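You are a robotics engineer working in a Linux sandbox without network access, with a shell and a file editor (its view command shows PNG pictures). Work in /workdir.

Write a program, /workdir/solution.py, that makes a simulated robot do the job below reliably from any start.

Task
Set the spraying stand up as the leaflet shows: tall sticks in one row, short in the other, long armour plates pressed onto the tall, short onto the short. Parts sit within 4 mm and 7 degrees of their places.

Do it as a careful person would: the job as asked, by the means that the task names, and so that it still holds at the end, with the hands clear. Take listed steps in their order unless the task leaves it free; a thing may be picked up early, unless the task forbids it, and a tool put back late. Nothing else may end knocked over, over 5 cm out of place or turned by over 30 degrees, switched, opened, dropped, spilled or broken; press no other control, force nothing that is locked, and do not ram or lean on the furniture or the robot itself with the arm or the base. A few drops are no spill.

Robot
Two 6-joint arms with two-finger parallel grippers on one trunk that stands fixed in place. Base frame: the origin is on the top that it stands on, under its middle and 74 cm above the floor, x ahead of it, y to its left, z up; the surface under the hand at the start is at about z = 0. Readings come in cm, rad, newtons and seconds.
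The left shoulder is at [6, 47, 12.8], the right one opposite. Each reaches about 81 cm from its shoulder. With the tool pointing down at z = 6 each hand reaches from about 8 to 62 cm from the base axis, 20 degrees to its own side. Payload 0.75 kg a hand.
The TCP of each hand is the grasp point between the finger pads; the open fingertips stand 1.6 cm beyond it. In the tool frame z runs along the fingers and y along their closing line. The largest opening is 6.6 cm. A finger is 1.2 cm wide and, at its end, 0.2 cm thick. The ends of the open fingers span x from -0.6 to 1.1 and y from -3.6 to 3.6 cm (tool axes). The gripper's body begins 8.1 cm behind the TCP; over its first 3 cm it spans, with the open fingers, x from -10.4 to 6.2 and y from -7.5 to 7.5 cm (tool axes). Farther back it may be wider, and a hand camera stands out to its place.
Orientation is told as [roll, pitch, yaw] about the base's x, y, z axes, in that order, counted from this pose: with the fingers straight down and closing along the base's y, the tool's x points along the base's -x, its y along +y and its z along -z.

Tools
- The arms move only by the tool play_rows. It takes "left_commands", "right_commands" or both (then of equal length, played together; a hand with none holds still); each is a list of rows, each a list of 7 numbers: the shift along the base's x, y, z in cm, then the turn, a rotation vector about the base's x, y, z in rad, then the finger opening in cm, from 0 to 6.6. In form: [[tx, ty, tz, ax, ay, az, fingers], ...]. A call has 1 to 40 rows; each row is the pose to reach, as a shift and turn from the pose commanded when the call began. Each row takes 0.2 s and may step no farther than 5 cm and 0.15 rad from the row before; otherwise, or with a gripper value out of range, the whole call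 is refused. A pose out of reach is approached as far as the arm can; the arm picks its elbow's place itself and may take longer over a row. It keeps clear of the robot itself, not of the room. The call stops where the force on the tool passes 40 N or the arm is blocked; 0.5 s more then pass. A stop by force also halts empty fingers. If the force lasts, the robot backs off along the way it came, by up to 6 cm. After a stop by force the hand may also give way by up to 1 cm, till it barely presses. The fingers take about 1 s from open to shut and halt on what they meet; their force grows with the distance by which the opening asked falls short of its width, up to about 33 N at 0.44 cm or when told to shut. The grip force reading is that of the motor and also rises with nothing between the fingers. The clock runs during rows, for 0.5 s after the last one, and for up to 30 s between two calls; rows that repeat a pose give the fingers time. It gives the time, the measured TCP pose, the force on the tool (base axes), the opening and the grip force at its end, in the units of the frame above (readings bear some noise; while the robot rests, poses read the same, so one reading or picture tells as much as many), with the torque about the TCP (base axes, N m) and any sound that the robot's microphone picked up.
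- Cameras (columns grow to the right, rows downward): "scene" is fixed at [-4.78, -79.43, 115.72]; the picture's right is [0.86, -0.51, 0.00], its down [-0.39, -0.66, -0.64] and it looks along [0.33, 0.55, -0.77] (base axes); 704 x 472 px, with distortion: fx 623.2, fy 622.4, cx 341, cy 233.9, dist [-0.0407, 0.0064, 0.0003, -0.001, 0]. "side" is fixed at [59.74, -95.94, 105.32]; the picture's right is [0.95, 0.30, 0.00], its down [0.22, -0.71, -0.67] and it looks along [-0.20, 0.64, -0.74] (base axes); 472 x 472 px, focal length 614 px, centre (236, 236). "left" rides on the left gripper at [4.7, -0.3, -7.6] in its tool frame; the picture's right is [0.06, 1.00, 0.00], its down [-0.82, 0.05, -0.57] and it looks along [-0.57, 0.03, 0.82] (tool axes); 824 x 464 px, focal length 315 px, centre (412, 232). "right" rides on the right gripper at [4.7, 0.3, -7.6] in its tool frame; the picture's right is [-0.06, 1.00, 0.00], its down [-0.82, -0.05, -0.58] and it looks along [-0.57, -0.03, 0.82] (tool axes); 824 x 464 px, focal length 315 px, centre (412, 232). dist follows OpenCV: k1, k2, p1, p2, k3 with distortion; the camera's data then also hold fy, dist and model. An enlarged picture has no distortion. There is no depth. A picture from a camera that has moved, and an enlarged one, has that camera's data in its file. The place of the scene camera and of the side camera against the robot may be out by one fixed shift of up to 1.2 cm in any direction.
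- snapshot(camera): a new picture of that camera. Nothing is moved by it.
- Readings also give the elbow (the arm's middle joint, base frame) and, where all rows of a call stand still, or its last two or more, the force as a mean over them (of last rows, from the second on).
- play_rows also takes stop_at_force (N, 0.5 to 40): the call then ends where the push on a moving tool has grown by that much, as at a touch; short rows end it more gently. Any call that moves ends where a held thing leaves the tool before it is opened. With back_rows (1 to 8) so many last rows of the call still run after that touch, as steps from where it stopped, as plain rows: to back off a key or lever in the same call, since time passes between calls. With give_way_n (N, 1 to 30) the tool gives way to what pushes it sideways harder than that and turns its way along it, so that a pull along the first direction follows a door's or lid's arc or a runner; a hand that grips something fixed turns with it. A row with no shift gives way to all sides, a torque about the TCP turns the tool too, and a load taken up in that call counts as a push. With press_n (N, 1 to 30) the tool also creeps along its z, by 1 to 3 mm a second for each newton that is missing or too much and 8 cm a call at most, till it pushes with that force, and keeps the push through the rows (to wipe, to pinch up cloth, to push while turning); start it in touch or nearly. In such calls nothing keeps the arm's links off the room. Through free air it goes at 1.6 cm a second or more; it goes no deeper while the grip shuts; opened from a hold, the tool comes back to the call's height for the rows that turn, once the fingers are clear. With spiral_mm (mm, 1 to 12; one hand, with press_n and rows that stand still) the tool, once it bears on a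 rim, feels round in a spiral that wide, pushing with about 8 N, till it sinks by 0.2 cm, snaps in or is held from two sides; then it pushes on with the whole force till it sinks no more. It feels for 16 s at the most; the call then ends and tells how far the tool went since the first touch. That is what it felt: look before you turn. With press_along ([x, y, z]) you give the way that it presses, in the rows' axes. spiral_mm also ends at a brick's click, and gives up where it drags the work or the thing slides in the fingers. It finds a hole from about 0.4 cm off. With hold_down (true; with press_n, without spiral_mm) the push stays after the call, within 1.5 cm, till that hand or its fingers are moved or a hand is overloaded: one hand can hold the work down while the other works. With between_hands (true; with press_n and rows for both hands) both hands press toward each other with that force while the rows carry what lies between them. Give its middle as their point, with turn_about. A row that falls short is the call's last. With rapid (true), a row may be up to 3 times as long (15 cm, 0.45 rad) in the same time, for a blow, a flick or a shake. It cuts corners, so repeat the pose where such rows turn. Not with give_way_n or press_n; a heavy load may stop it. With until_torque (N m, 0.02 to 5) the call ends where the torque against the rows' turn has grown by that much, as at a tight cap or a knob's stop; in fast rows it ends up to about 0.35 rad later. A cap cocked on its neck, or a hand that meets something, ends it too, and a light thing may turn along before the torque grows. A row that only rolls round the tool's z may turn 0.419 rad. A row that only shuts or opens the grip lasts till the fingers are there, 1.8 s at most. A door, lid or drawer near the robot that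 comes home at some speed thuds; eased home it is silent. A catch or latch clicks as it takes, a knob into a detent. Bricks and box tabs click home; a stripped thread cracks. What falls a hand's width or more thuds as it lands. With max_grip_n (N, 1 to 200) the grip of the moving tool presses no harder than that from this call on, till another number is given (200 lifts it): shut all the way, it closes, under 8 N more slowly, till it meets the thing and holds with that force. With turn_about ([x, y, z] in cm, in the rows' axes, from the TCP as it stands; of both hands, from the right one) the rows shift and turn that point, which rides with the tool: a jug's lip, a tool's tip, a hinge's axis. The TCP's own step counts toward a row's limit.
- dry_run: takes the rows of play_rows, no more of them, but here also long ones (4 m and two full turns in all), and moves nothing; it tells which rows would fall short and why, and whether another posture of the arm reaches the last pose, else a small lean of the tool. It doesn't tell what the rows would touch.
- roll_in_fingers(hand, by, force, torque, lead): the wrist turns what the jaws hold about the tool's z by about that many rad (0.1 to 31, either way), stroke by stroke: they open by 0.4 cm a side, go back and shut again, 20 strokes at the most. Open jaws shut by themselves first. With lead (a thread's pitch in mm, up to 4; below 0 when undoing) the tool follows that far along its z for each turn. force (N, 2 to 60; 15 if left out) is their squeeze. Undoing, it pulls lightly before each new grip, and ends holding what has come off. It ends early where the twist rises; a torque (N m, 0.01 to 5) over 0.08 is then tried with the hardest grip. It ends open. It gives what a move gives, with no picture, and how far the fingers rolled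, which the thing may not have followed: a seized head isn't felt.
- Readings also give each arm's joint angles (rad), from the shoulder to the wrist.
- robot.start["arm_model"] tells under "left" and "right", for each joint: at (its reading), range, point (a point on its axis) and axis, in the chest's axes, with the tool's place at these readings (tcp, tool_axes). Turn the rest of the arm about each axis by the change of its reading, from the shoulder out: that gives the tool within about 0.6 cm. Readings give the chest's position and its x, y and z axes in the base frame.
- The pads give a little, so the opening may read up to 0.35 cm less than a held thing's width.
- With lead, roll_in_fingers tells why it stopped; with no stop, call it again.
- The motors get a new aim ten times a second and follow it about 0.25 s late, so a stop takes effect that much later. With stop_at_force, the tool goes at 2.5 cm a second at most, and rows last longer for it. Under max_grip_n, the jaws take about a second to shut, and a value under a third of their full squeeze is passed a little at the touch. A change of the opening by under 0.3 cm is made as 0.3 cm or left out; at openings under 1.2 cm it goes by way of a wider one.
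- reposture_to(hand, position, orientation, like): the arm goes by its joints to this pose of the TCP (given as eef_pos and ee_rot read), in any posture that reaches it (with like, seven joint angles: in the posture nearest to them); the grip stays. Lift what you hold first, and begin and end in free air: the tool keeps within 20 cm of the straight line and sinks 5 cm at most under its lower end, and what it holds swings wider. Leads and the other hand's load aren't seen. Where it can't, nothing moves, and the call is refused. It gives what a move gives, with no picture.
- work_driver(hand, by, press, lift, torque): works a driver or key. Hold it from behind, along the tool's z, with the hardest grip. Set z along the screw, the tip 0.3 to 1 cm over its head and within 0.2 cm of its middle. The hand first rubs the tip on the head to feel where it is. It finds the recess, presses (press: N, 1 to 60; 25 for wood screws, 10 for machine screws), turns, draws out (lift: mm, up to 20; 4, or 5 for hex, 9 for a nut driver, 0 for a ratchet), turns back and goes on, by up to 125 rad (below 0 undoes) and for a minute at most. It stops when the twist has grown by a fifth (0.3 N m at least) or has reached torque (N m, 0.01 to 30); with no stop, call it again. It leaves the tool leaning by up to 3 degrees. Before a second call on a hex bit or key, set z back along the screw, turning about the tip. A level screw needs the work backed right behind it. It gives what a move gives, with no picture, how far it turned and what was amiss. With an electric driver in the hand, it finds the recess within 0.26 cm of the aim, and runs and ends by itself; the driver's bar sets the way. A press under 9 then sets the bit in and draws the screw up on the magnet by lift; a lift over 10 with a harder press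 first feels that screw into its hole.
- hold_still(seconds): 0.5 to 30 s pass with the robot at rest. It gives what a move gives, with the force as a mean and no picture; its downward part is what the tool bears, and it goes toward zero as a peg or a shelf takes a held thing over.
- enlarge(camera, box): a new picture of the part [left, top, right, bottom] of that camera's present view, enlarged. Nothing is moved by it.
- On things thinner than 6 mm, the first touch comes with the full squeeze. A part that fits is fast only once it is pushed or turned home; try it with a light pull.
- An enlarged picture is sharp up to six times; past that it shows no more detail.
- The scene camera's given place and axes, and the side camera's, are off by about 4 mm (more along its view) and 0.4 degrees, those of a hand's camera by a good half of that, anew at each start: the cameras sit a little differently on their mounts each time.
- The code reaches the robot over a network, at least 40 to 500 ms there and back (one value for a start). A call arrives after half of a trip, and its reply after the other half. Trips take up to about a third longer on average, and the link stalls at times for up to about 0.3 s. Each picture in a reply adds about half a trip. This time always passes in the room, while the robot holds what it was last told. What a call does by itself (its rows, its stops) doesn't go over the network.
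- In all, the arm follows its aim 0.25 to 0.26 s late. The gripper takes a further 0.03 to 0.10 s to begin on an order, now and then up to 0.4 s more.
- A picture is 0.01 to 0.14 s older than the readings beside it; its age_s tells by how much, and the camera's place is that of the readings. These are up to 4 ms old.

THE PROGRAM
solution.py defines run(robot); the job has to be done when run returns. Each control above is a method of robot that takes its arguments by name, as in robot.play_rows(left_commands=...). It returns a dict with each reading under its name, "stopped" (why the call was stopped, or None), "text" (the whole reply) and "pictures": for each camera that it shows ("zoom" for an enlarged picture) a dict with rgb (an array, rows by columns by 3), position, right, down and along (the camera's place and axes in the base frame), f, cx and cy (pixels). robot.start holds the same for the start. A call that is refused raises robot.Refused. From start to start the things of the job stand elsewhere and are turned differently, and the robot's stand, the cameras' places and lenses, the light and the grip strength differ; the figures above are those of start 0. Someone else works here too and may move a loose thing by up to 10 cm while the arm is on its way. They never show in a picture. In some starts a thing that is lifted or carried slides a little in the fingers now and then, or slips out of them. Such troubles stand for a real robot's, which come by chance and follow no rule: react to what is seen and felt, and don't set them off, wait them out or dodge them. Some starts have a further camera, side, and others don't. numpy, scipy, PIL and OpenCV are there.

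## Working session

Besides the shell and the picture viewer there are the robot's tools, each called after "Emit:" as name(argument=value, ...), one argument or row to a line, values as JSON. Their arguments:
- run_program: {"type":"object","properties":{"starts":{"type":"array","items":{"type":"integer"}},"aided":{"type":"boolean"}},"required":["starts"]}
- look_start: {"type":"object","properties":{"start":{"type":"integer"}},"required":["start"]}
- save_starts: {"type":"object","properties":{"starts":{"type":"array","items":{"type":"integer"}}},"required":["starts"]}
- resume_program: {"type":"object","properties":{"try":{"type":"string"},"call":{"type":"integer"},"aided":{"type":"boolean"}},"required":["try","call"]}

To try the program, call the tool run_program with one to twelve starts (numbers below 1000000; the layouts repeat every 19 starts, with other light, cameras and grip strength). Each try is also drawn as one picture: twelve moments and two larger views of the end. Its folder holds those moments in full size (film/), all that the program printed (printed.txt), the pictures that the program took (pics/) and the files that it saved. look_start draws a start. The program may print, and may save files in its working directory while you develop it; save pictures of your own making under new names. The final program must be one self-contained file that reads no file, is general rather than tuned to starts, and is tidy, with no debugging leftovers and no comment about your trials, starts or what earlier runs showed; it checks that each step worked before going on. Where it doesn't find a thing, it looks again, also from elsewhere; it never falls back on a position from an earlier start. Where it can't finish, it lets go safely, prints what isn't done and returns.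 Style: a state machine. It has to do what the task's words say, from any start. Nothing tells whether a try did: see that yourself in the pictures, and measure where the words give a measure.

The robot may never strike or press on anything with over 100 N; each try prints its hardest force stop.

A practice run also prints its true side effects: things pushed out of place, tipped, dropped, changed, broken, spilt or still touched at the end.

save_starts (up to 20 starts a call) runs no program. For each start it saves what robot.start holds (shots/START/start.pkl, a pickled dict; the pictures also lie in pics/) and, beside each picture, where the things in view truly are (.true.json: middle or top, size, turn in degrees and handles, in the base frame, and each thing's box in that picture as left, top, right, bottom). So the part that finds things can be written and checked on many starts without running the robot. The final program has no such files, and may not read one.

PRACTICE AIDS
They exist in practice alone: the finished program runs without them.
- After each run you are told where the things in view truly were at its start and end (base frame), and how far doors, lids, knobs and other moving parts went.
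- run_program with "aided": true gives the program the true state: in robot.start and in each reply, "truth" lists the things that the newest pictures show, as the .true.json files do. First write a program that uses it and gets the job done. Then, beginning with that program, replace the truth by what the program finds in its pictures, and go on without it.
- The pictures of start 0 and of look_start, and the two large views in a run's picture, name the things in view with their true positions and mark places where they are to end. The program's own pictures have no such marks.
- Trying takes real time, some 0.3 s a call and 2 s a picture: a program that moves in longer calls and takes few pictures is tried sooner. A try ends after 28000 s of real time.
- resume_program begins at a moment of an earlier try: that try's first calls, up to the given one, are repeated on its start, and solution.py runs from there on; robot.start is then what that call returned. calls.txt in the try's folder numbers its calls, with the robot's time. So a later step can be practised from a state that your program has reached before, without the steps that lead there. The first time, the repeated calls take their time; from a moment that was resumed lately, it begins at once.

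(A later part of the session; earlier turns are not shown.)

```bash
cd /workdir; cat src/70_plan.py; diff src_028/90_job.py src/90_job.py; cat dev/build.sh dev/dbg.py dev/stop.py dev/fault2.py
```

```text
# ----------------------------------------------------------------- planning

BACK_OFF, LIFT = 5.0, 3.2
MARGINS, MARGIN_COSTS = (0.75, 0.4, 0.25), (0.0, 0.5, 2.0)


def corridor(tools):
    """Round each grasp: the poses that the open hand passes, then those of the laden one."""
    return np.array([tools, backed(tools, BACK_OFF / 2), backed(tools, BACK_OFF),
                     shifted(tools, LIFT / 2 * EZ), shifted(tools, LIFT * EZ)])


class Room:
    """The free space round one arm."""

    def __init__(self, world, arm, without=None):
        self.arm = arm
        grounds = world.grounds()
        table, (mat, half) = grounds[:2]
        self.floor = Solids([table, (mat, np.add(half, (0.25, 0.25, 0)))])
        self.things = Solids(grounds[2:] + world.fixtures() + world.part_boxes(without))
        self.parts, self.guards = Solids(world.part_boxes(without)), Solids(world.guards())

    def gaps(self, q, balls):
        """For each posture, how far these balls of the hand keep from the floor and from all else."""
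        tools, joints = self.arm.bones(q)
        elbow, wrist = joints[..., 1:2, :], joints[..., 2:, :]
        centres, as_read = (balls[:, :3] @ T[..., :3, :3].swapaxes(-1, -2) + T[..., None, :3, 3]
                            for T in (tools, self.arm.kin.forward(q)))
        forearm = wrist + np.array([[0.2], [0.4], [0.6]]) * (elbow - wrist)
        jutting = (balls[:, 3] > 1) & (np.hypot(balls[:, 0], balls[:, 1]) > 4)
        own = np.linalg.norm(centres[..., jutting, None, :] - forearm[..., None, :, :], axis=-1).min(-1)
        own = np.minimum((own - balls[jutting, 3] - 2.5).min(-1), (self.guards.distance(as_read) - balls[:, 3]).min(-1) + 0.7)
        others = np.minimum((self.things.distance(centres) - balls[:, 3]).min(-1),
                            self.things.distance(forearm).min(-1) - 3.5)
        return (self.floor.distance(centres) - balls[:, 3]).min(-1), np.minimum(others, own)

    def strain(self, tools, widths):
        """What it costs the arm to take these grasps, as if nothing stood in the way; inf where it can't."""
        tilt = np.arccos(np.clip(-tools[..., 2, 2], -1, 1))
        use = tilt < 63 * DEG
        cost = np.full(use.shape, np.inf)
        if use.any():
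            tips = np.vstack([finger_corners(0, side, FINGER[:1]) for side in (-1, 1)])
            spread = np.broadcast_to(widths, use.shape)[use, None, None] / 2 + MARGINS[1]
            tips = tips + spread * np.outer(np.repeat([-1, 1], 4), EY)
            tips = tips @ tools[use][:, :3, :3].swapaxes(1, 2) + tools[use][:, None, :3, 3]
            use[use] = self.floor.distance(tips).min(-1) > 0.06
        if use.any():
            q = self.arm.joints_for(corridor(tools[use])[::2])
            comfort = self.arm.kin.comfort(q).min(0)
            total = (1.5 * ramp(comfort, 0.35, 0.0) ** 2 + 0.15 * np.abs(q[0, :, 3]) + 0.1 * np.abs(q[0, :, 5])
                     + 2.5 * ramp(tilt[use], 22 * DEG, 63 * DEG) ** 2)
            cost[use] = np.where(comfort > 0.03, total, np.inf)
        return cost

    def crowding(self, tools, width):
        """What the things near the hand add to the cost of these grasps, and how far to open for each."""
        def gap(q, opening):
            floor, others = self.gaps(q, hand_balls(opening))
            return np.minimum(np.where(floor > 0.03, 8 * floor, -1), others).min(0)

        q = self.arm.joints_for(corridor(tools))
        openings = np.minimum(width + 2 * np.array(MARGINS), WIDE_OPEN)
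        gaps = np.minimum([gap(q[:3], opening) for opening in openings], gap(q[3:], width))
        costs = 2.5 * ramp(gaps, 1.4, 0.2) ** 2 + 24 * ramp(gaps, 0.25, -0.35) + np.c_[list(MARGIN_COSTS)]
        costs[~(gaps > -0.35)] = np.inf
        return costs.min(0), openings[costs.argmin(0)]

    def obscurity(self, tools, point):
        """From 0 to 1, how nearly other parts hide this point from the hand's camera while both come down."""
        line = point + np.linspace(0.25, 0.9, 12)[:, None, None] * ((tools @ self.arm.eye)[:, :3, 3] - point)
        return ramp(self.parts.distance(np.vstack([line + lift * EZ for lift in (0.8, 2.0)])).min(0), 0.6, 0.1)

    def opening_for(self, tool, width):
        """How far to open for this one grasp; None if it can't be taken."""
        if np.isfinite(self.strain(tool[None], width)[0]):
            costs, openings = self.crowding(tool[None], width)
            if np.isfinite(costs[0]):
                return openings[0]
        return None

    def _leeway(self, waypoints, balls):
        """By how much a path keeps the distance that is asked of it, and its least distance."""
        pieces = [np.linspace(a, b, int(np.abs(b - a).max() / 0.03) + 2) for a, b in zip(waypoints, waypoints[1:])]
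        q = np.vstack(pieces)
        floor, others = self.gaps(q, balls)
        gaps = np.minimum(floor, others)
        way = 8 * np.r_[0, np.cumsum(np.abs(np.diff(q, axis=0)).max(1))]
        asked = np.minimum(np.minimum(gaps[0] + way, gaps[-1] + way[-1] - way) - 0.25, 2.0)
        return (gaps - asked).min(), gaps.min() - min(gaps[0], gaps[-1], 0.8)

    def _detours(self, start, goal):
        """Joint waypoints between two postures: the plainest first, then some at random."""
        kin, random = self.arm.kin, np.random.default_rng(0)
        up = np.eye(6)[1] * kin.signs[1]
        lifts = sorted(itertools.product((0, 0.12, 0.25, 0.45), repeat=2), key=sum)
        drawn_in = kin.inverse(pose(kin.shoulder + (30, 0, 14), tool_rotation(0, 15 * DEG)))
        ends = [np.r_[q[0], drawn_in[1:5], q[5]] for q in (start, goal)]
        yield from ([start + a * up, goal + b * up] for a, b in lifts)
        yield from ([start + a * up, *ends, goal + b * up] for a, b in lifts)
        for _ in range(300):
            shares = np.sort(random.uniform(-0.3, 1.3, (2, 6)).clip(0, 1), 0)
            vias = start + shares * (goal - start) + random.normal(0, 0.15, (2, 6)) + random.uniform(0, 0.4) * up
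            if kin.comfort(vias).min() > 0.03:
                yield [start + random.uniform(0, 0.15) * up, *vias, goal + random.uniform(0, 0.15) * up]

    def path(self, goal, balls):
        """Joint waypoints from where the arm is to the posture goal, or None."""
        start, best = self.arm.q, (-np.inf, None)
        if self.arm.kin.comfort(goal) < 0:
            return None
        for count, detour in enumerate(self._detours(start, goal)):
            waypoints = [start, *detour, goal]
            leeway, least = self._leeway(waypoints, balls)
            if least > -0.3 and leeway > best[0]:
                best = leeway, [b for a, b in zip(waypoints, waypoints[1:]) if np.any(a != b)] or [goal]
            if best[0] >= -0.01 * max(count - 30, 0):
                break
        return best[1]


class Reach:
    """What it costs each arm to hold a part with each grasp in one place; crowding is added when asked for."""
    UNCHECKED = 0.1

    def __init__(self, rooms, kind, place, grasps, settling=(0,)):
        self.rooms, self.place, self.grasps = rooms, place, grasps
        self.base = apply(place.T, kind.hull[:, 2].min() * EZ)
        poses, extras = [], []
        for roll in settling:
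            tipped = place.T @ pose(rotation=rot(EX * roll))
            rise = (np.abs(tipped[2, :3]) - np.abs(place.T[2, :3])) @ kind.half
            poses += list(shifted(tipped, rise * EZ) @ kind.SYMMETRIES)
            extras += [0.8 * (roll != 0)] * len(kind.SYMMETRIES)
        self.poses = np.array(poses)
        self.tools = self.poses[:, None] @ grasps.tools
        self.costs = np.array([room.strain(self.tools, grasps.widths) for room in rooms]) + np.c_[extras]
        if place.in_hole or place.mount:
            self.costs[..., ~grasps.firm] = np.inf
        self.best = self.costs.min(1) + self.UNCHECKED
        self.choices = {}

    def shun(self, part):
        """Makes a part dearer by its failures, and most of all the grasps like those that failed."""
        self.costs += 1.5 * part.failures
        for arm, tool in part.failed_grasps:
            cosines = (np.einsum("...ij,ij->...", self.tools[..., :3, :3], tool[:3, :3]) - 1) / 2
            index = [room.arm for room in self.rooms].index(arm)
            self.costs[index] += 4 * ramp(np.arccos(cosines.clip(-1, 1)), 40 * DEG, 5 * DEG)
        self.best = self.costs.min(1) + self.UNCHECKED

    def check(self, arm, grasp):
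        """Works out the true cost; tells whether it was known before."""
        if (arm, grasp) in self.choices:
            return True
        costs = self.costs[arm, :, grasp]
        order = np.argsort(costs)[:max(1, min(12, np.isfinite(costs).sum()))]
        self.best[arm, grasp], self.choices[arm, grasp] = np.inf, None
        if np.isfinite(costs[order[0]]):
            crowding, openings = self.rooms[arm].crowding(self.tools[order, grasp], self.grasps.widths[grasp])
            if self.place.in_hole or self.place.mount:
                crowding += 1.5 * self.rooms[arm].obscurity(self.tools[order, grasp], self.base)
            k = np.argmin(costs[order] + crowding)
            self.best[arm, grasp] = costs[order[k]] + crowding[k]
            self.choices[arm, grasp] = self.poses[order[k]], openings[k]
        return False


@dataclass
class Leg:
    """One transfer of a part: by which arm and grasp (the tool in the part's axes), and where to."""
    cost: float
    arm: Arm
    part: Part
    grasp: np.ndarray
    width: float
    opening: float
    place: Place


class Planner:
    """Finds the cheapest way for parts of one kind to their places, by way of resting places if need be."""
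    LEG_COST = 2.0

    def __init__(self, world, kind, parts):
        self.world, self.kind, self.arms = world, kind, world.arms
        self.rooms = [Room(world, arm) for arm in self.arms]
        self.sources = []
        for part in parts:
            rooms = [Room(world, arm, part) for arm in self.arms]
            self.sources.append(Reach(rooms, kind, Place(part.T, part=part), kind.grasps))
            self.sources[-1].shun(part)
        self.stages = None

    def _stage(self):
        places = self.world.resting_places(self.kind)
        self.stages = [(Reach(self.rooms, self.kind, place, self.kind.grasps, self.kind.SETTLING),
                        Reach(self.rooms, self.kind, place, self.kind.grasps)) for place in places]

    def _cheapest(self, goals, stages):
        """The cheapest chain of (reach, arm, grasp) by the costs as they are known so far, and its cost."""
        takes, puts = self.sources + [take for _, take in stages], goals + [put for put, _ in stages]
        take = np.array([reach.best for reach in takes]) + self.kind.grasps.costs + self.LEG_COST
        put = np.array([reach.best for reach in puts])
        to_go = np.r_[np.zeros(len(goals)), np.full(len(stages), np.inf)]
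        for _ in range(4):
            held = put + to_go[:, None, None]
            totals = (take + held.min(0)).reshape(len(takes), -1)
            to_go[len(goals):] = totals[len(self.sources):].min(1)
        index = totals[:len(self.sources)].min(1).argmin()
        cost, chain = totals[index].min(), []
        while np.isfinite(cost):
            arm, grasp = np.unravel_index(totals[index].argmin(), put.shape[1:])
            target = held[:, arm, grasp].argmin()
            chain += [(takes[index], arm, grasp), (puts[target], arm, grasp)]
            if target < len(goals):
                break
            index = target - len(goals) + len(self.sources)
        return cost, chain

    def _settled(self, goals, stages):
        while True:
            cost, chain = self._cheapest(goals, stages)
            if all([reach.check(arm, grasp) for reach, arm, grasp in chain]):
                return cost, chain

    def route(self, places, direct=False):
        """The first leg of the cheapest way to any of these places, or None."""
        if not self.sources or not places:
            return None
        goals = [Reach(self.rooms, self.kind, place, self.kind.grasps) for place in places]
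        cost, chain = self._settled(goals, [])
        if cost > 2 * self.LEG_COST + 1 and not direct:
            if self.stages is None:
                self._stage()
            cost, chain = self._settled(goals, [stage for stage in self.stages
                                                if all(np.linalg.norm(stage[0].place.T[:2, 3] - place.T[:2, 3]) > 1
                                                       for place in places if place.mount)])
        if not chain:
            return None
        (source, arm, grasp), (target, _, _) = chain[:2]
        taken, opening = source.choices[arm, grasp]
        part, grasps = source.place.part, self.kind.grasps
        return Leg(cost, self.arms[arm], part, inv(part.T) @ taken @ grasps.tools[grasp],
                   grasps.widths[grasp], opening, target.place)


def find_handle(world, part, T):
    """A leg that takes a mounted plate by its sides as if it had the pose T, or None."""
    grasps, place = part.kind.grasps, Place(T, in_hole=True)
    reach = Reach([Room(world, arm, part) for arm in world.arms], part.kind, place, grasps)
    reach.shun(part)
    while True:
        arm, grasp = np.unravel_index(np.argmin(reach.best + grasps.costs), reach.best.shape)
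        if np.isinf(reach.best[arm, grasp]):
            return None
        if reach.check(arm, grasp):
            taken, opening = reach.choices[arm, grasp]
            return Leg(reach.best[arm, grasp], world.arms[arm], part, inv(T) @ taken @ grasps.tools[grasp],
                       grasps.widths[grasp], opening, place)


def find_drops(world, hold):
    """Tool poses, the best first, that bring a part down on a free spot of the mat, however it is held."""
    turns = np.array([pose(rotation=tool_rotation(yaw * DEG, lean * DEG))
                      for yaw in range(0, 360, 30) for lean in range(-50, 51, 10)])
    balls = hold.balls()
    lowest = (turns[:, 2, :3] @ balls[:, :3].T - balls[:, 3]).min(1)
    middles = turns[:, :3, :3] @ hold.T[:3, 3]
    room, drops = Room(world, hold.arm), []
    for spot in world.free_spots(hold.kind):
        tools = shifted(turns, np.c_[spot[:2] - middles[:, :2], MAT_TOP + 0.15 - lowest])
        costs = room.strain(tools, hold.width) + 3 * (middles[:, 2] - lowest)
        usable = np.flatnonzero(np.isfinite(costs))
        if len(usable):
            costs[usable] += room.crowding(tools[usable], hold.width)[0]
            drops += [(costs[k], tools[k]) for k in np.argsort(costs)[:3] if np.isfinite(costs[k])]
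    return [tool for _, tool in sorted(drops, key=lambda drop: drop[0])]


def find_vantage(world, points, weights, at_work, random):
    """The arm and the tool pose from which most of these weighted points show, or None."""
    count, solids, best = 400, world.solids(), (0.0, None)
    targets = points[random.choice(len(points), count, p=weights / weights.sum())]
    tools = np.array([pose(target, tool_rotation(random.uniform(-np.pi, np.pi), random.uniform(-15, 40) * DEG))
                      for target in targets])
    for arm in world.arms:
        camera = arm.camera_in_tool()
        aims = apply(camera, np.outer(random.uniform(16, 25, count), unit((0, -0.3, 1))))
        poses = shifted(tools, -np.einsum("nij,nj->ni", tools[:, :3, :3], aims))
        q = arm.joints_for(poses)
        use = arm.kin.comfort(q) > 0.1
        poses, q, cameras = poses[use], q[use], poses[use] @ camera
        x, y, z = np.moveaxis((points - cameras[:, None, :3, 3]) @ cameras[:, :3, :3], -1, 0)
        clear_of_fingers = (y < -0.15 * z) | (np.abs(x) < 0.28 * z)
        worth = weights * (np.abs(x) < 1.15 * z) * (np.abs(y) < 0.65 * z) * clear_of_fingers
        worth *= ramp(z, 55, 20) * steepness(cameras[:, None, :3, 3], points) ** 2
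        worth *= (1 + 0.3 * (arm is at_work)) / (1 + 0.08 * np.abs(q - arm.q).max(-1, keepdims=True))
        ranking = np.argsort(-worth.sum(1))[:40]
        if len(ranking):
            roomy = np.minimum(*Room(world, arm).gaps(q[ranking], hand_balls(WIDE_OPEN))) > 1.8
            for k in ranking[roomy][:12]:
                eye = cameras[k, :3, 3]
                score = np.sum(worth[k] * (solids.hit(eye, points - eye) > 0.95))
                best = max(best, (score, (arm, poses[k])), key=lambda entry: entry[0])
    return best[1]


122c122,123
<     def measure_hold(self):
---
>     def measure_hold(self, strict=True):
>         """Looks how the part sits in the fingers; unless strict, it is enough that they feel it."""
124c125
<         if self.hold.lost or not self.hold.measure(view, self.world):
---
>         if self.hold.lost or (not self.hold.measure(view, self.world) and strict):
298c299
<         self.measure_hold()
---
>         self.measure_hold(strict=False)
317c318
<         self.world.scan(self.measure_hold())
---
>         self.world.scan(self.measure_hold(strict=False))
334c335
<         """Once the peg is well in its hole it is never drawn out again: askew, it would lift the stand."""
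---
>         """The peg is led most of the way and slides home by itself: held askew, it would jam and lift the stand."""
342c343
<         arm.creep(hold.pinch, self.over_place(np.linalg.norm(hold.pinch - hold.foot)))
---
>         arm.creep(hold.pinch, self.over_place(0.5 + np.linalg.norm(hold.pinch - hold.foot)))
#!/bin/bash
cd /workdir; cat src/*.py > dev/lib.py; cat src/*.py "$@" > solution.py; python3 -m py_compile solution.py


import pickle,time,traceback,builtins
np.set_printoptions(precision=2,suppress=True,linewidth=200)
class Spy:
    def __init__(s,robot): s.r=robot; s.calls=[]; s.start=robot.start; s.Refused=robot.Refused; s.last=robot.start
    def __getattr__(s,n):
        f=getattr(s.r,n)
        def g(**k):
            r=f(**k); s.last=r; s.calls.append((n,k,{a:b for a,b in r.items() if a not in('pictures','text')})); return r
        return g
class DevJob(Job):
    STOP=None
    def __init__(s,robot):
        super().__init__(robot);s.log=[];s.f=open('trace.txt','w');s.state=None;s.t0=time.time()
    def note(s,*a): builtins.print(*a,file=s.f,flush=True)
    def step(s,state):
        s.state=state;t=time.process_time();n=len(s.robot.calls)
        new=super().step(state)
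        x=''
        if state is State.CHOOSE and new is State.APPROACH:
            l=s.leg;x=f'{l.arm.name} {l.part.kind.name} {l.part.centre} up{l.part.T[2,:3]} w{l.width} -> {l.place.mount[1] if l.place.mount else l.place.T[:3,3]} cost {l.cost:.1f} z{(l.part.T@l.grasp)[:3,2]}'
        if state in(State.ORIENT,State.SEARCH) and s.world: x=str([s.world.missing(k) for k in STEPS])
        if s.hold and hasattr(s.hold,'fit'): x+=f' hold {s.hold.T[:3,3]} found {s.hold.fit.found:.2f} seen {s.hold.fit.seen:.2f} miss {np.array(s.miss())}'
        if state is State.CHECK and s.place.mount in s.world.mounted: x=str(offset(s.world.seat(*s.place.mount),s.world.mounted[s.place.mount].T)*[1,1,1,57,57,57])+str(s.world.mounted[s.place.mount].home)
        s.note(f"{state.name}>{new.name} call {n}-{len(s.robot.calls)} look {len(s.log)} t {s.robot.last.get('t')} cpu {time.process_time()-t:.1f} {x}")
        if s.STOP and s.STOP(s): return State.FINISH
        return new
    def look(s):
        v=super().look();w=s.world;h=s.hold
        s.log.append(dict(state=s.state.name,call=len(s.robot.calls),arm=s.arm.name,T=v.T,tool=v.tool,q=s.arm.q,opening=s.arm.opening,marks=v.marks,stand=w.calibration.stand,mat=w.mat,bal=s.balance[s.arm.name],
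            racks={k.name:r for k,r in w.racks.items()},leaflet=w.leaflet,loose=[(p.kind.name,p.T) for p in w.loose],mounted=[(k.name,i) for k,i in w.mounted],hold=h and (h.kind.name,h.T,h.width),
            target=s.leg and (s.leg.part.kind.name,s.leg.part.T),truth=s.robot.last.get('truth'),x=w.calibration.x.copy()))
        return v
def run(robot):
    global print
    job=DevJob(Spy(robot));count=[0]
    def print(*a):
        job.note('##',*a)
        if isinstance(a[0],str) and a[0].startswith(('Could','Not','The')):
            count[0]+=1
            if count[0]<5 or not a[0].startswith('Could'): builtins.print(str(a[0])[:150])
    try: job.run()
    except Exception: builtins.print(traceback.format_exc()[-700:]);job.note(traceback.format_exc())
    finally:
        pickle.dump(job.log,open('log.pkl','wb'));pickle.dump(job.robot.calls,open('calls.pkl','wb'));job.f.close()
        builtins.print('real',round(time.time()-job.t0),'cpu',round(time.process_time()),'troubles',job.troubles)
Job.MAX_TROUBLES=12
class FaultJob(DevJob):
    """Practice only: pulls a bare short stick out and lets it fall on the stand, unknown to the program."""
    def __init__(s,robot):
        super().__init__(robot)
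        s.g=np.random.default_rng(int(abs(robot.start['left_eef_pos'][0])*1000+abs(robot.start['right_eef_pos'][1])*100))
        s.after=int(s.g.integers(0,4));s.phase=0
    def step(s,state):
        w=s.world
        if s.phase==0 and state is State.CHOOSE and not w.open_places(SHORT_STICK) and 4-len(w.open_places(SHORT_PLATE))>=s.after:
            bare=[h for h in range(4,8) if (SHORT_PLATE,h) not in w.mounted]
            s.phase=2
            if bare:
                s.mount=(SHORT_STICK,int(s.g.choice(bare)));s.victim=w.mounted.pop(s.mount);w.loose.append(s.victim);s.phase=1
                leg=Planner(w,SHORT_STICK,[s.victim]).route([Place(w.seat(*s.mount),mount=s.mount)],direct=True)
                if leg: s.leg=leg;return State.APPROACH
                s.phase=2;w.loose.remove(s.victim);w.mounted[s.mount]=s.victim
        if s.phase==1 and state is State.CARRY and s.hold:
            s.phase=2;a=s.arm
            d=w.calibration.stand[:3,:3]@np.array([s.g.uniform(1.0,2.0),s.g.uniform(-1.5,1.5),-1.0])
            builtins.print('drop hole',s.mount[1],'after',s.after);s.note('## DROP')
            a.glide(shifted(a.tool,d),speed=1.0);a.set_grip(3.0);s.hold=s.leg=None
            s.victim.T=w.seat(*s.mount);w.mounted[s.mount]=s.victim
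            a.glide(backed(a.tool,5));s.robot.hold_still(seconds=1)
            return State.CHOOSE
        return super().step(state)
DevJob=FaultJob
Job.MAX_TROUBLES=20
```

```bash
cd /workdir; ls runs | tail -30 | tr '\n' ' '; echo; d=$(ls -d runs/029_*70*); grep -n -B6 -A6 "force" $d/trace.txt | cut -c1-220 | head -60; cat dev/n6.py; cat dev/g3.py
```

```text
024_start42 024_start44 024_start5 025_start42 026_start29 027_start42 028_start52 028_start53 028_start54 028_start55 028_start56 028_start57 028_start58 028_start59 028_start60 028_start61 028_start62 028_start63 029_start64 029_start65 029_start66 029_start67 029_start68 029_start69 029_start70 029_start71 029_start72 029_start73 029_start74 029_start75 
106-CHOOSE>APPROACH call 406-406 look 100 t None cpu 0.2 right short stick [ 39.11 -34.07   4.62] up[-0.  0.  1.] w1.2 -> 6 cost 2.3 z[ 0.18  0.18 -0.97]
107-APPROACH>GRIP call 406-408 look 101 t None cpu 0.2 
108-GRIP>CARRY call 408-416 look 102 t 687.4 cpu 0.1 
109-CARRY>ALIGN call 416-418 look 103 t 693.0 cpu 0.2  hold [ 0.26 -0.04  1.3 ] found 0.78 seen 1.00 miss [0.16 2.86]
110-ALIGN>INSERT call 418-423 look 106 t None cpu 0.9  hold [ 0.3  -0.02  1.24] found 0.70 seen 1.00 miss [0.07 1.94]
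111-INSERT>RELEASE call 423-426 look 107 t None cpu 0.2  hold [ 0.3  -0.02  1.28] found 0.70 seen 1.00 miss [0.1  0.43]
112:## Could not let go and draw back: the right arm was stopped: stopped in row 3 (right hand): the force on the tool passed its limit at 40 N (the readings are from after the stop); the commanded pose is now the measur
113-RELEASE>RECOVER call 426-427 look 107 t 703.1 cpu 0.0  hold [ 0.3  -0.02  1.28] found 0.70 seen 1.00 miss [0.29 0.49]
114-RECOVER>CARRY call 427-432 look 107 t 711.0 cpu 0.0  hold [ 0.3  -0.02  1.28] found 0.70 seen 1.00 miss [0.01 3.15]
115-CARRY>ALIGN call 432-434 look 108 t 712.7 cpu 0.2  hold [ 0.3  -0.02  1.28] found 0.05 seen 1.00 miss [0.29 3.75]
116-## Could not line the part up just above its place: the short stick does not show in the fingers
117-ALIGN>RECOVER call 434-440 look 110 t None cpu 1.2  hold [ 0.3  -0.02  1.28] found 0.00 seen 1.00 miss [0.12 1.76]
118-RECOVER>CARRY call 440-444 look 110 t 725.7 cpu 0.0  hold [ 0.3  -0.02  1.28] found 0.00 seen 1.00 miss [0.19 3.23]
from lv import *
import re,glob,os,collections
rows=[]
for d in sorted(sum((glob.glob(f'/workdir/runs/{p}_start*') for p in '016,018,019,024,028,029'.split(',')),[])):
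    if not os.path.exists(d+'/calls.pkl') or not os.path.exists(d+'/trace.txt'): continue
    C=pickle.load(open(d+'/calls.pkl','rb'));L=pickle.load(open(d+'/log.pkl','rb'))
    if not L or not C[5][2].get('truth'): continue
    ins={}
    def near(T,c,r=1.0): 
        u=[t for t in T or [] if 'stick' in t['name'] and np.linalg.norm(np.subtract(t['centre'],c)[:2])<r and t['tilt']<10]
        return u[0] if u else None
    for l in open(d+'/trace.txt'):
        m=re.match(r'INSERT>RELEASE call (\d+)-(\d+) look (\d+)',l)
        if m:
            a,b,lk=map(int,m.groups());i=b-1
            while C[i][0]!='play_rows': i-=1
            f,k,r=C[i];h='left' if 'left_commands' in k else 'right'
            me=near(C[b-1][2]['truth'],r[h+'_eef_pos'],2.2)
            if me:
                aft=near(C[b+1][2]['truth'],me['centre'])
                ins[tuple(np.round(np.array(me['centre'][:2])/2.7).astype(int))]=dict(c=me['centre'],dz=round(me['centre'][2]-(6.5 if 'tall' in me['name'] else 5.0),1),tilt=me['tilt'],F=r[h+'_force'][2],yaw=aft['yaw'] if aft else me['yaw'],b=b,touched=0)
        m=re.match(r'PRESS>\w+ call (\d+)-(\d+) look (\d+)',l)
        if not m: continue
        a,b,lk=map(int,m.groups());e=L[lk-1];T0=C[a-1][2]['truth'];h=e['arm'];tcp=e['tool'][:3,3]
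        if not T0: continue
        pl=[t for t in T0 if 'plate' in t['name'] and t['centre'][2]>8.6 and np.linalg.norm(t['centre']-tcp)<3]
        if not pl: continue
        pl=pl[0];sts=[t for t in T0 if 'stick' in t['name'] and t['tilt']<10 and abs(apply(inv(e['stand']),t['centre'])[1])<10]
        own=near(sts,pl['centre'])
        if not own: continue
        I=[v for v in ins.values() if np.linalg.norm(np.subtract(v['c'],own['centre'])[:2])<1.2]
        if not I: continue
        I=max(I,key=lambda v:v['b'])
        J=0;prev=[t for t in sts if t is not own]
        for i in range(a,min(b,a+8)):
            T=C[i][2].get('truth') or [];new=[]
            for t in prev:
                u=near(T,t['centre'],.8)
                if u: J=max(J,abs((u['yaw']-t['yaw']+180)%360-180));new.append(u)
            prev=new
        rows.append(dict(run=d[-11:],J=J,kind=pl['name'][0],dz=I['dz'],tilt=I['tilt'],F=I['F'],spun=abs((own['yaw']-I['yaw']+180)%360-180),touched=I['touched'],own=own,pl=pl,call=a))
        I['touched']+=1
pickle.dump(rows,open('/workdir/v/n6.pkl','wb'))
for r in rows:
    if r['J']>3: print({k:v for k,v in r.items() if k not in('own','pl')})
R=[r for r in rows if not r['touched']]
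for name,f,RR in (('touched',lambda r:min(r['touched'],1),rows),('spun',lambda r:r['spun']>3,R),('dz',lambda r:r['dz'],[r for r in R if r['spun']<=3]),('tilt',lambda r:r['tilt'],[r for r in R if r['spun']<=3]),('F',lambda r:int(r['F']//3*3),[r for r in R if r['spun']<=3])):
    print(name,{v:(sum(r['J']>3 for r in RR if f(r)==v),sum(f(r)==v for r in RR)) for v in sorted({f(r) for r in RR})})
from lv import *
C=pickle.load(open(f'/workdir/runs/{sys.argv[1]}/calls.pkl','rb'));lo,hi=int(sys.argv[2]),int(sys.argv[3]);pat=sys.argv[4];last=set()
for i in range(lo,hi):
    f,k,r=C[i];h='left' if 'left_commands' in k else 'right'
    s=set((t['name'][0]+t['name'].split()[-1][0],*t['centre'],t['tilt'])+((t['yaw'],) if 'plate' in t['name'] else ()) for t in r['truth'] or [] if any(p in t['name'] for p in pat.split(',')))
    print(i,f[:4],h[0],r.get('t'),r.get(h+'_eef_pos',''),r.get(h+'_force',''),r.get(h+'_opening',''),r.get('heard',''),r['stopped'] or '',sorted(s-last) if i>lo else '');last=s
```

```bash
cd /workdir; cat src/30_view.py
```

```text
# ---------------------------------------------------------------- pictures

# Log colour ratios (red / green, blue / green), counted from the plates' grey.
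CHROMA = {"mat": (-0.375, 0.40), "wood": (0.195, -0.28), "grey": (0.0, 0.0),
          "red": (0.96, -0.19), "yellow": (0.33, -1.10)}


def log_colours(rgb):
    logs = np.log(cv2.GaussianBlur(rgb.astype(np.float32), (0, 0), 0.8) + 4)
    return np.dstack([logs[..., 0] - logs[..., 1], logs[..., 2] - logs[..., 1], logs[..., 1]])


def white_balance(rgb):
    """A camera's colour cast and exposure, from the blue of the mat."""
    logs = log_colours(rgb)
    blue = (logs[..., 1] - logs[..., 0] > 0.35) & (logs[..., 2] > np.log(45))
    if blue.mean() < 0.01:
        return None
    return (np.median(logs[blue], 0) - [*CHROMA["mat"], 0]).astype(np.float32)


def sample(image, pixels):
    """Bilinear values of an image at an array of pixel positions; bytes count from 0 to 1."""
    flat = np.nan_to_num(pixels.reshape(-1, 2), nan=-9.0).clip(-9, 9999).astype(np.float32)
    padded = np.pad(flat, ((0, -len(flat) % 512 + 512), (0, 0))).reshape(-1, 512, 2)
    values = cv2.remap(image, padded, None, cv2.INTER_LINEAR) / np.float32(255 if image.dtype == np.uint8 else 1)
    return values.reshape((-1,) + image.shape[2:])[:len(flat)].reshape(pixels.shape[:-1] + image.shape[2:])


def grown(mask, pixels):
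    kernel = np.ones((2 * abs(pixels) + 1,) * 2, np.uint8)
    return cv2.dilate(mask, kernel) if pixels > 0 else cv2.erode(mask, kernel)


class View:
    """One picture, with its camera's pose T and its pixels sorted by colour."""

    def __init__(self, picture, balance):
        self.T = camera_pose(picture)
        self.f, self.centre = picture["f"], np.array([picture["cx"], picture["cy"]]) - PIXEL_CENTRE
        rgb = np.ascontiguousarray(picture["rgb"])
        if "dist" in picture:
            given = np.array([[self.f, 0, self.centre[0]], [0, picture["fy"], self.centre[1]], [0, 0, 1]])
            plain = np.array([[self.f, 0, self.centre[0]], [0, self.f, self.centre[1]], [0, 0, 1]])
            rgb = cv2.undistort(rgb, given, np.array(picture["dist"], float), None, plain)
        self.rgb = (cv2.GaussianBlur(rgb.astype(np.float32), (0, 0), 0.6) * 256).astype(np.uint16)
        logs = log_colours(rgb) - balance
        a, b, light = cv2.split(logs)
        lit, shade, red = ramp(light, -1.5, -1.1), ramp(light, -0.8, -1.3), self.rgb[..., 0] / np.float32(256)
        unclipped = a + ramp(red, 225, 245) * np.maximum(-0.8 * b - a, 0)
        grey = (ramp(b - unclipped, -0.33, -0.21) * ramp(b - a, 0.42, 0.26) * ramp(np.abs(unclipped + b), 0.3, 0.2)
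                * ramp(light, -0.75, -0.45))
        masks = {
            "mat": ramp(b - a, 0.38, 0.55) * lit,
            "wood": ramp(np.hypot(unclipped - 0.22, b + 0.32), 0.24, 0.16) * lit,
            "grey": grey,
            "white": grey * ramp(light, -0.1, 0.2),
            "cream": np.max([ramp(a - b, 0.04, 0.09), ramp(red, 249, 254), ramp(light, 0.82, 0.88)], 0),
            "dark": ramp(light, -0.6, -0.8),
            "red": ramp(a + 0.1 * shade, 0.45, 0.65) * ramp(a + b, 0.15, 0.35),
            "yellow": ramp(-b, 0.52, 0.66) * ramp(-b - a, 0.2, 0.34),
            "free": np.pad(np.ones(np.array(a.shape) - 4), 2),
        }
        self.masks = {name: (mask * 255).astype(np.uint8) for name, mask in masks.items()}
        self.tool = None

    @property
    def eye(self):
        return self.T[:3, 3]

    def blank(self):
        return np.zeros_like(self.masks["free"])

    def silhouette(self, points, image=None):
        """Paints the convex hull of these points, as far as they lie before the camera."""
        image = self.blank() if image is None else image
        pixels = self.project(points)
        pixels = pixels[np.isfinite(pixels).all(1)]
        if len(pixels) > 2:
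            cv2.fillConvexPoly(image, cv2.convexHull(pixels.round().astype(np.int32)), 255)
        return image

    def hide_fingers(self, opening):
        """Masks out the fingers and, in the lower corners, their carriage."""
        cover = self.blank()
        for side in (-1, 1):
            self.silhouette(apply(self.tool, finger_corners(opening, side)), cover)
        near = grown(cover, 10) * (self.masks["dark"] > 127)
        height, width = cover.shape
        near[int(0.65 * height):, :width // 5] = near[int(0.65 * height):, -width // 5:] = 255
        self.masks["free"] = np.pad(~grown(grown(cover, -5) | near, 1)[2:-2, 2:-2], 2)

    def blend_label(self, mat):
        """Counts the mat's cream label, with its letters, as mat; a plate that lies on it stays grey."""
        corners = apply(mat, LABEL)
        paper = grown(self.silhouette(corners), 1) & self.masks["free"] & self.masks["cream"] > 127
        size = int(min(0.22 * self.scale_at(corners.mean(0)), 8)) + 1
        paper = grown(grown(paper.astype(np.uint8), size + 1), -size) > 0
        self.masks["grey"][paper], self.masks["mat"][paper] = 0, 255

    def cropped(self, centre, radius):
        """The part of the view that shows this ball, or None."""
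        depth = (centre - self.eye) @ self.T[:3, 2]
        if depth < 2:
            return None
        pixel, size = self.project(centre), np.array(self.rgb.shape[1::-1])
        reach = radius * self.f * np.linalg.norm(centre - self.eye) / depth ** 2 + 12
        low, high = (np.clip(pixel + sign * reach, 0, size).astype(int) for sign in (-1, 1))
        if np.any(high - low < 12):
            return None
        crop, window = copy.copy(self), np.s_[low[1]:high[1], low[0]:high[0]]
        crop.centre, crop.rgb = self.centre - low, self.rgb[window].copy()
        crop.masks = {name: mask[window].copy() for name, mask in self.masks.items()}
        return crop

    def pixel_grid(self, step):
        height, width = self.rgb.shape[:2]
        return np.stack(np.meshgrid(np.arange(0, width, step), np.arange(0, height, step)), -1)

    def scale_at(self, point):
        """Pixels for each cm."""
        return self.f / max((point - self.eye) @ self.T[:3, 2], 1.0)

    def project(self, points):
        local = (np.asarray(points, float) - self.eye) @ self.T[:3, :3]
        depth = np.where(local[..., 2:] > 0.5, local[..., 2:], np.nan)
        return local[..., :2] / depth * self.f + self.centre

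    def rays(self, pixels):
        xy = (np.asarray(pixels, float) - self.centre) / self.f
        return np.concatenate([xy, np.ones(xy.shape[:-1] + (1,))], -1) @ self.T[:3, :3].T

    def on_level(self, pixels, z):
        rays = self.rays(pixels)
        return self.eye + rays * (z - self.eye[2]) / np.minimum(rays[..., 2:], -1e-3)

    def colour_at(self, name, points):
        return sample(self.masks[name], self.project(points))

    def shows(self, points):
        return self.colour_at("free", points) > 0.99

    def _normals(self, points, outward, tangents):
        """Pixels of edge points, the edges' normals there, and how these pixels follow a shift."""
        pixels = self.project(points)
        along = unit(self.project(points + 0.01 * tangents) - pixels)
        normals = along[:, ::-1] * [1, -1]
        if outward is not None:
            normals *= np.sign(np.sum((self.project(points + 0.01 * outward) - pixels) * normals, 1))[:, None]
        return pixels, along, normals

    def gradient(self, points, normals):
        """Pixels moved along the normals for each cm that the points are shifted."""
        local = (points - self.eye) @ self.T[:3, :3]
        rows = np.c_[normals, -np.sum(normals * local[:, :2], 1) / local[:, 2]]
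        return (rows * self.f / local[:, 2:]) @ self.T[:3, :3].T

    def contrast(self, points, tangents, reach):
        """How plainly, from 0 to 1, the picture has an edge within reach of each point."""
        pixels, _, normals = self._normals(points, None, tangents)
        line = pixels[:, None] + np.arange(-reach - 1.5, reach + 1.6, 0.5)[:, None] * normals[:, None]
        logs = np.log(sample(self.rgb, line) / 256 + 12)
        return ramp(np.linalg.norm(logs[:, 6:] - logs[:, :-6], axis=2).max(1), 0.1, 0.35)

    def trace(self, points, tangents, outward, colour, reach, stray=0.0):
        """Seeks near each point an edge of this colour or, with outward None, a bright line on it.

        An edge of any other colour counts by the share stray.
        Returns which points found one, their normals and the pixels where they found it.
        """
        pixels, along, normals = self._normals(points, outward, tangents)
        steps = np.arange(-reach - 3, reach + 3.01, 0.5)
        line = pixels[:, None] + steps[:, None] * normals[:, None]
        free = sample(self.masks["free"], line)
        mask = sample(self.masks[colour], line)
        profile = sum(sample(self.rgb, line + s * along[:, None]) for s in (-1.5, 0, 1.5)) / (3 * 256)
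        inner, outer = np.roll(mask, 5, 1), np.roll(mask, -5, 1)
        if outward is None:
            logs = np.log(profile[..., 0] + profile[..., 1] + 10)
            strength = (gaussian_filter1d(logs, 1.5, 1) - gaussian_filter1d(logs, 5.0, 1)) / 0.012
            gate = inner * outer
        else:
            strength = np.linalg.norm(gaussian_filter1d(profile, 1.5, 1, order=1), axis=2) / 2.0
            gate = np.maximum(np.maximum(inner, np.roll(mask, 3, 1)) * (1 - 0.7 * outer), stray)
            strength = strength ** 0.5
        peaks = (strength >= np.roll(strength, 1, 1)) & (strength > np.roll(strength, -1, 1))
        score = strength * gate * peaks * np.roll(free, 4, 1) * np.roll(free, -4, 1)
        score = np.nan_to_num(score * (np.abs(steps) <= reach) * (1 - 0.35 * (steps / reach) ** 2))
        best = np.clip(score.argmax(1), 1, len(steps) - 2)
        index = np.arange(len(points))
        before, top, after = (strength[index, best + k] for k in (-1, 0, 1))
        fine = np.clip((after - before) / np.maximum(2 * (2 * top - before - after), 1e-6), -0.5, 0.5)
        found = score[index, best] > 0.8
        return found, normals[found], (pixels + (steps[best] + 0.5 * fine)[:, None] * normals)[found]


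def steepness(eye, points):
    """From 0 to 1, how well these points are seen from above."""
    return ramp(unit(eye - points)[..., 2], 0.25, 0.75)


def robust_weights(residuals, scale):
    return 1 / (1 + (residuals / scale) ** 2) ** 2


def segment(a, b, step):
    """Evenly spread points on a line, and its direction at each."""
    a, b = np.asarray(a, float), np.asarray(b, float)
    count = max(1, round(np.linalg.norm(b - a) / step))
    points = a + ((np.arange(count) + 0.5) / count)[:, None] * (b - a)
    return points, np.tile(unit(b - a), (count, 1))


def circle(centre, radius, count):
    """Points on a level circle, with its tangents and outward directions."""
    angles = np.arange(count) * 2 * np.pi / count
    outward = np.c_[np.cos(angles), np.sin(angles), np.zeros(count)]
    return centre + radius * outward, np.cross(EZ, outward), outward


def stacked(pieces):
    return [np.concatenate(column) for column in zip(*pieces)]
```

```bash
cd /workdir/dev; python3 g3.py 029_start70 423 433 short | cut -c1-420; sed -n 112p ../runs/029_start70/trace.txt; python3 n6.py | tail -6
```

```text
423 play r 699.4 [33.71, 2.18, 7.19] [-0.4, -1.4, -0.7] 1.04   
424 play r 701.2 [33.6, 2.1, 6.54] [1.3, 1.7, -0.6] 1.05   [('ss', 33.5, 2.6, 5.4, 4)]
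425 snap r None      []
426 play r 703.1 [33.71, 1.82, 6.58] [-0.6, -0.9, -1.3] 2.75  stopped in row 3 (right hand): the force on the tool passed its limit at 40 N (the readings are from after the stop); the commanded pose is now the measured one [('sp', 16.0, -30.0, 1.5, 0, 150.0), ('sp', 23.7, -7.6, 1.5, 0, -124.0), ('sp', 37.1, -39.3, 1.5, 0, -68.0), ('sp', 43.5, -14.9, 1.5, 0, -16.0), ('ss', 34.1, 7.8, 5.0, 0), ('ss', 38.3, 5.8, 3.8, 90
427 play r 705.0 [33.64, 1.78, 6.87] [-1.9, -3.4, -3.2] 2.75   [('ss', 38.4, 5.7, 3.8, 90)]
428 play r 706.3 [33.57, 2.02, 7.5] [-2.2, -4.0, -2.9] 2.75   []
429 play r 708.0 [33.63, 2.11, 8.1] [-1.4, -4.0, -3.0] 2.75   []
430 play r 709.7 [33.71, 2.24, 8.69] [-0.4, -1.9, -4.9] 2.75   []
431 play r 711.0 [33.73, 2.17, 9.29] [3.2, 8.9, -1.0] 2.75   []
432 snap r None      []
## Could not let go and draw back: the right arm was stopped: stopped in row 3 (right hand): the force on the tool passed its limit at 40 N (the readings are from after the stop); the commanded pose is now the measured one
{'run': '029_start73', 'J': 96.0, 'kind': 'l', 'dz': 0.4, 'tilt': 2, 'F': 2.3, 'spun': 0.0, 'touched': 0, 'call': 160}
touched {0: (20, 337), 1: (0, 27)}
spun {False: (16, 307), True: (4, 30)}
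dz {0.0: (6, 223), 0.1: (5, 38), 0.2: (1, 13), 0.3: (0, 6), 0.4: (3, 14), 0.5: (1, 9), 0.6: (0, 4)}
tilt {0: (0, 26), 1: (5, 85), 2: (4, 107), 3: (7, 81), 4: (0, 7), 6: (0, 1)}
F {-3: (2, 8), 0: (3, 53), 3: (6, 100), 6: (4, 95), 9: (0, 46), 12: (1, 5)}
```

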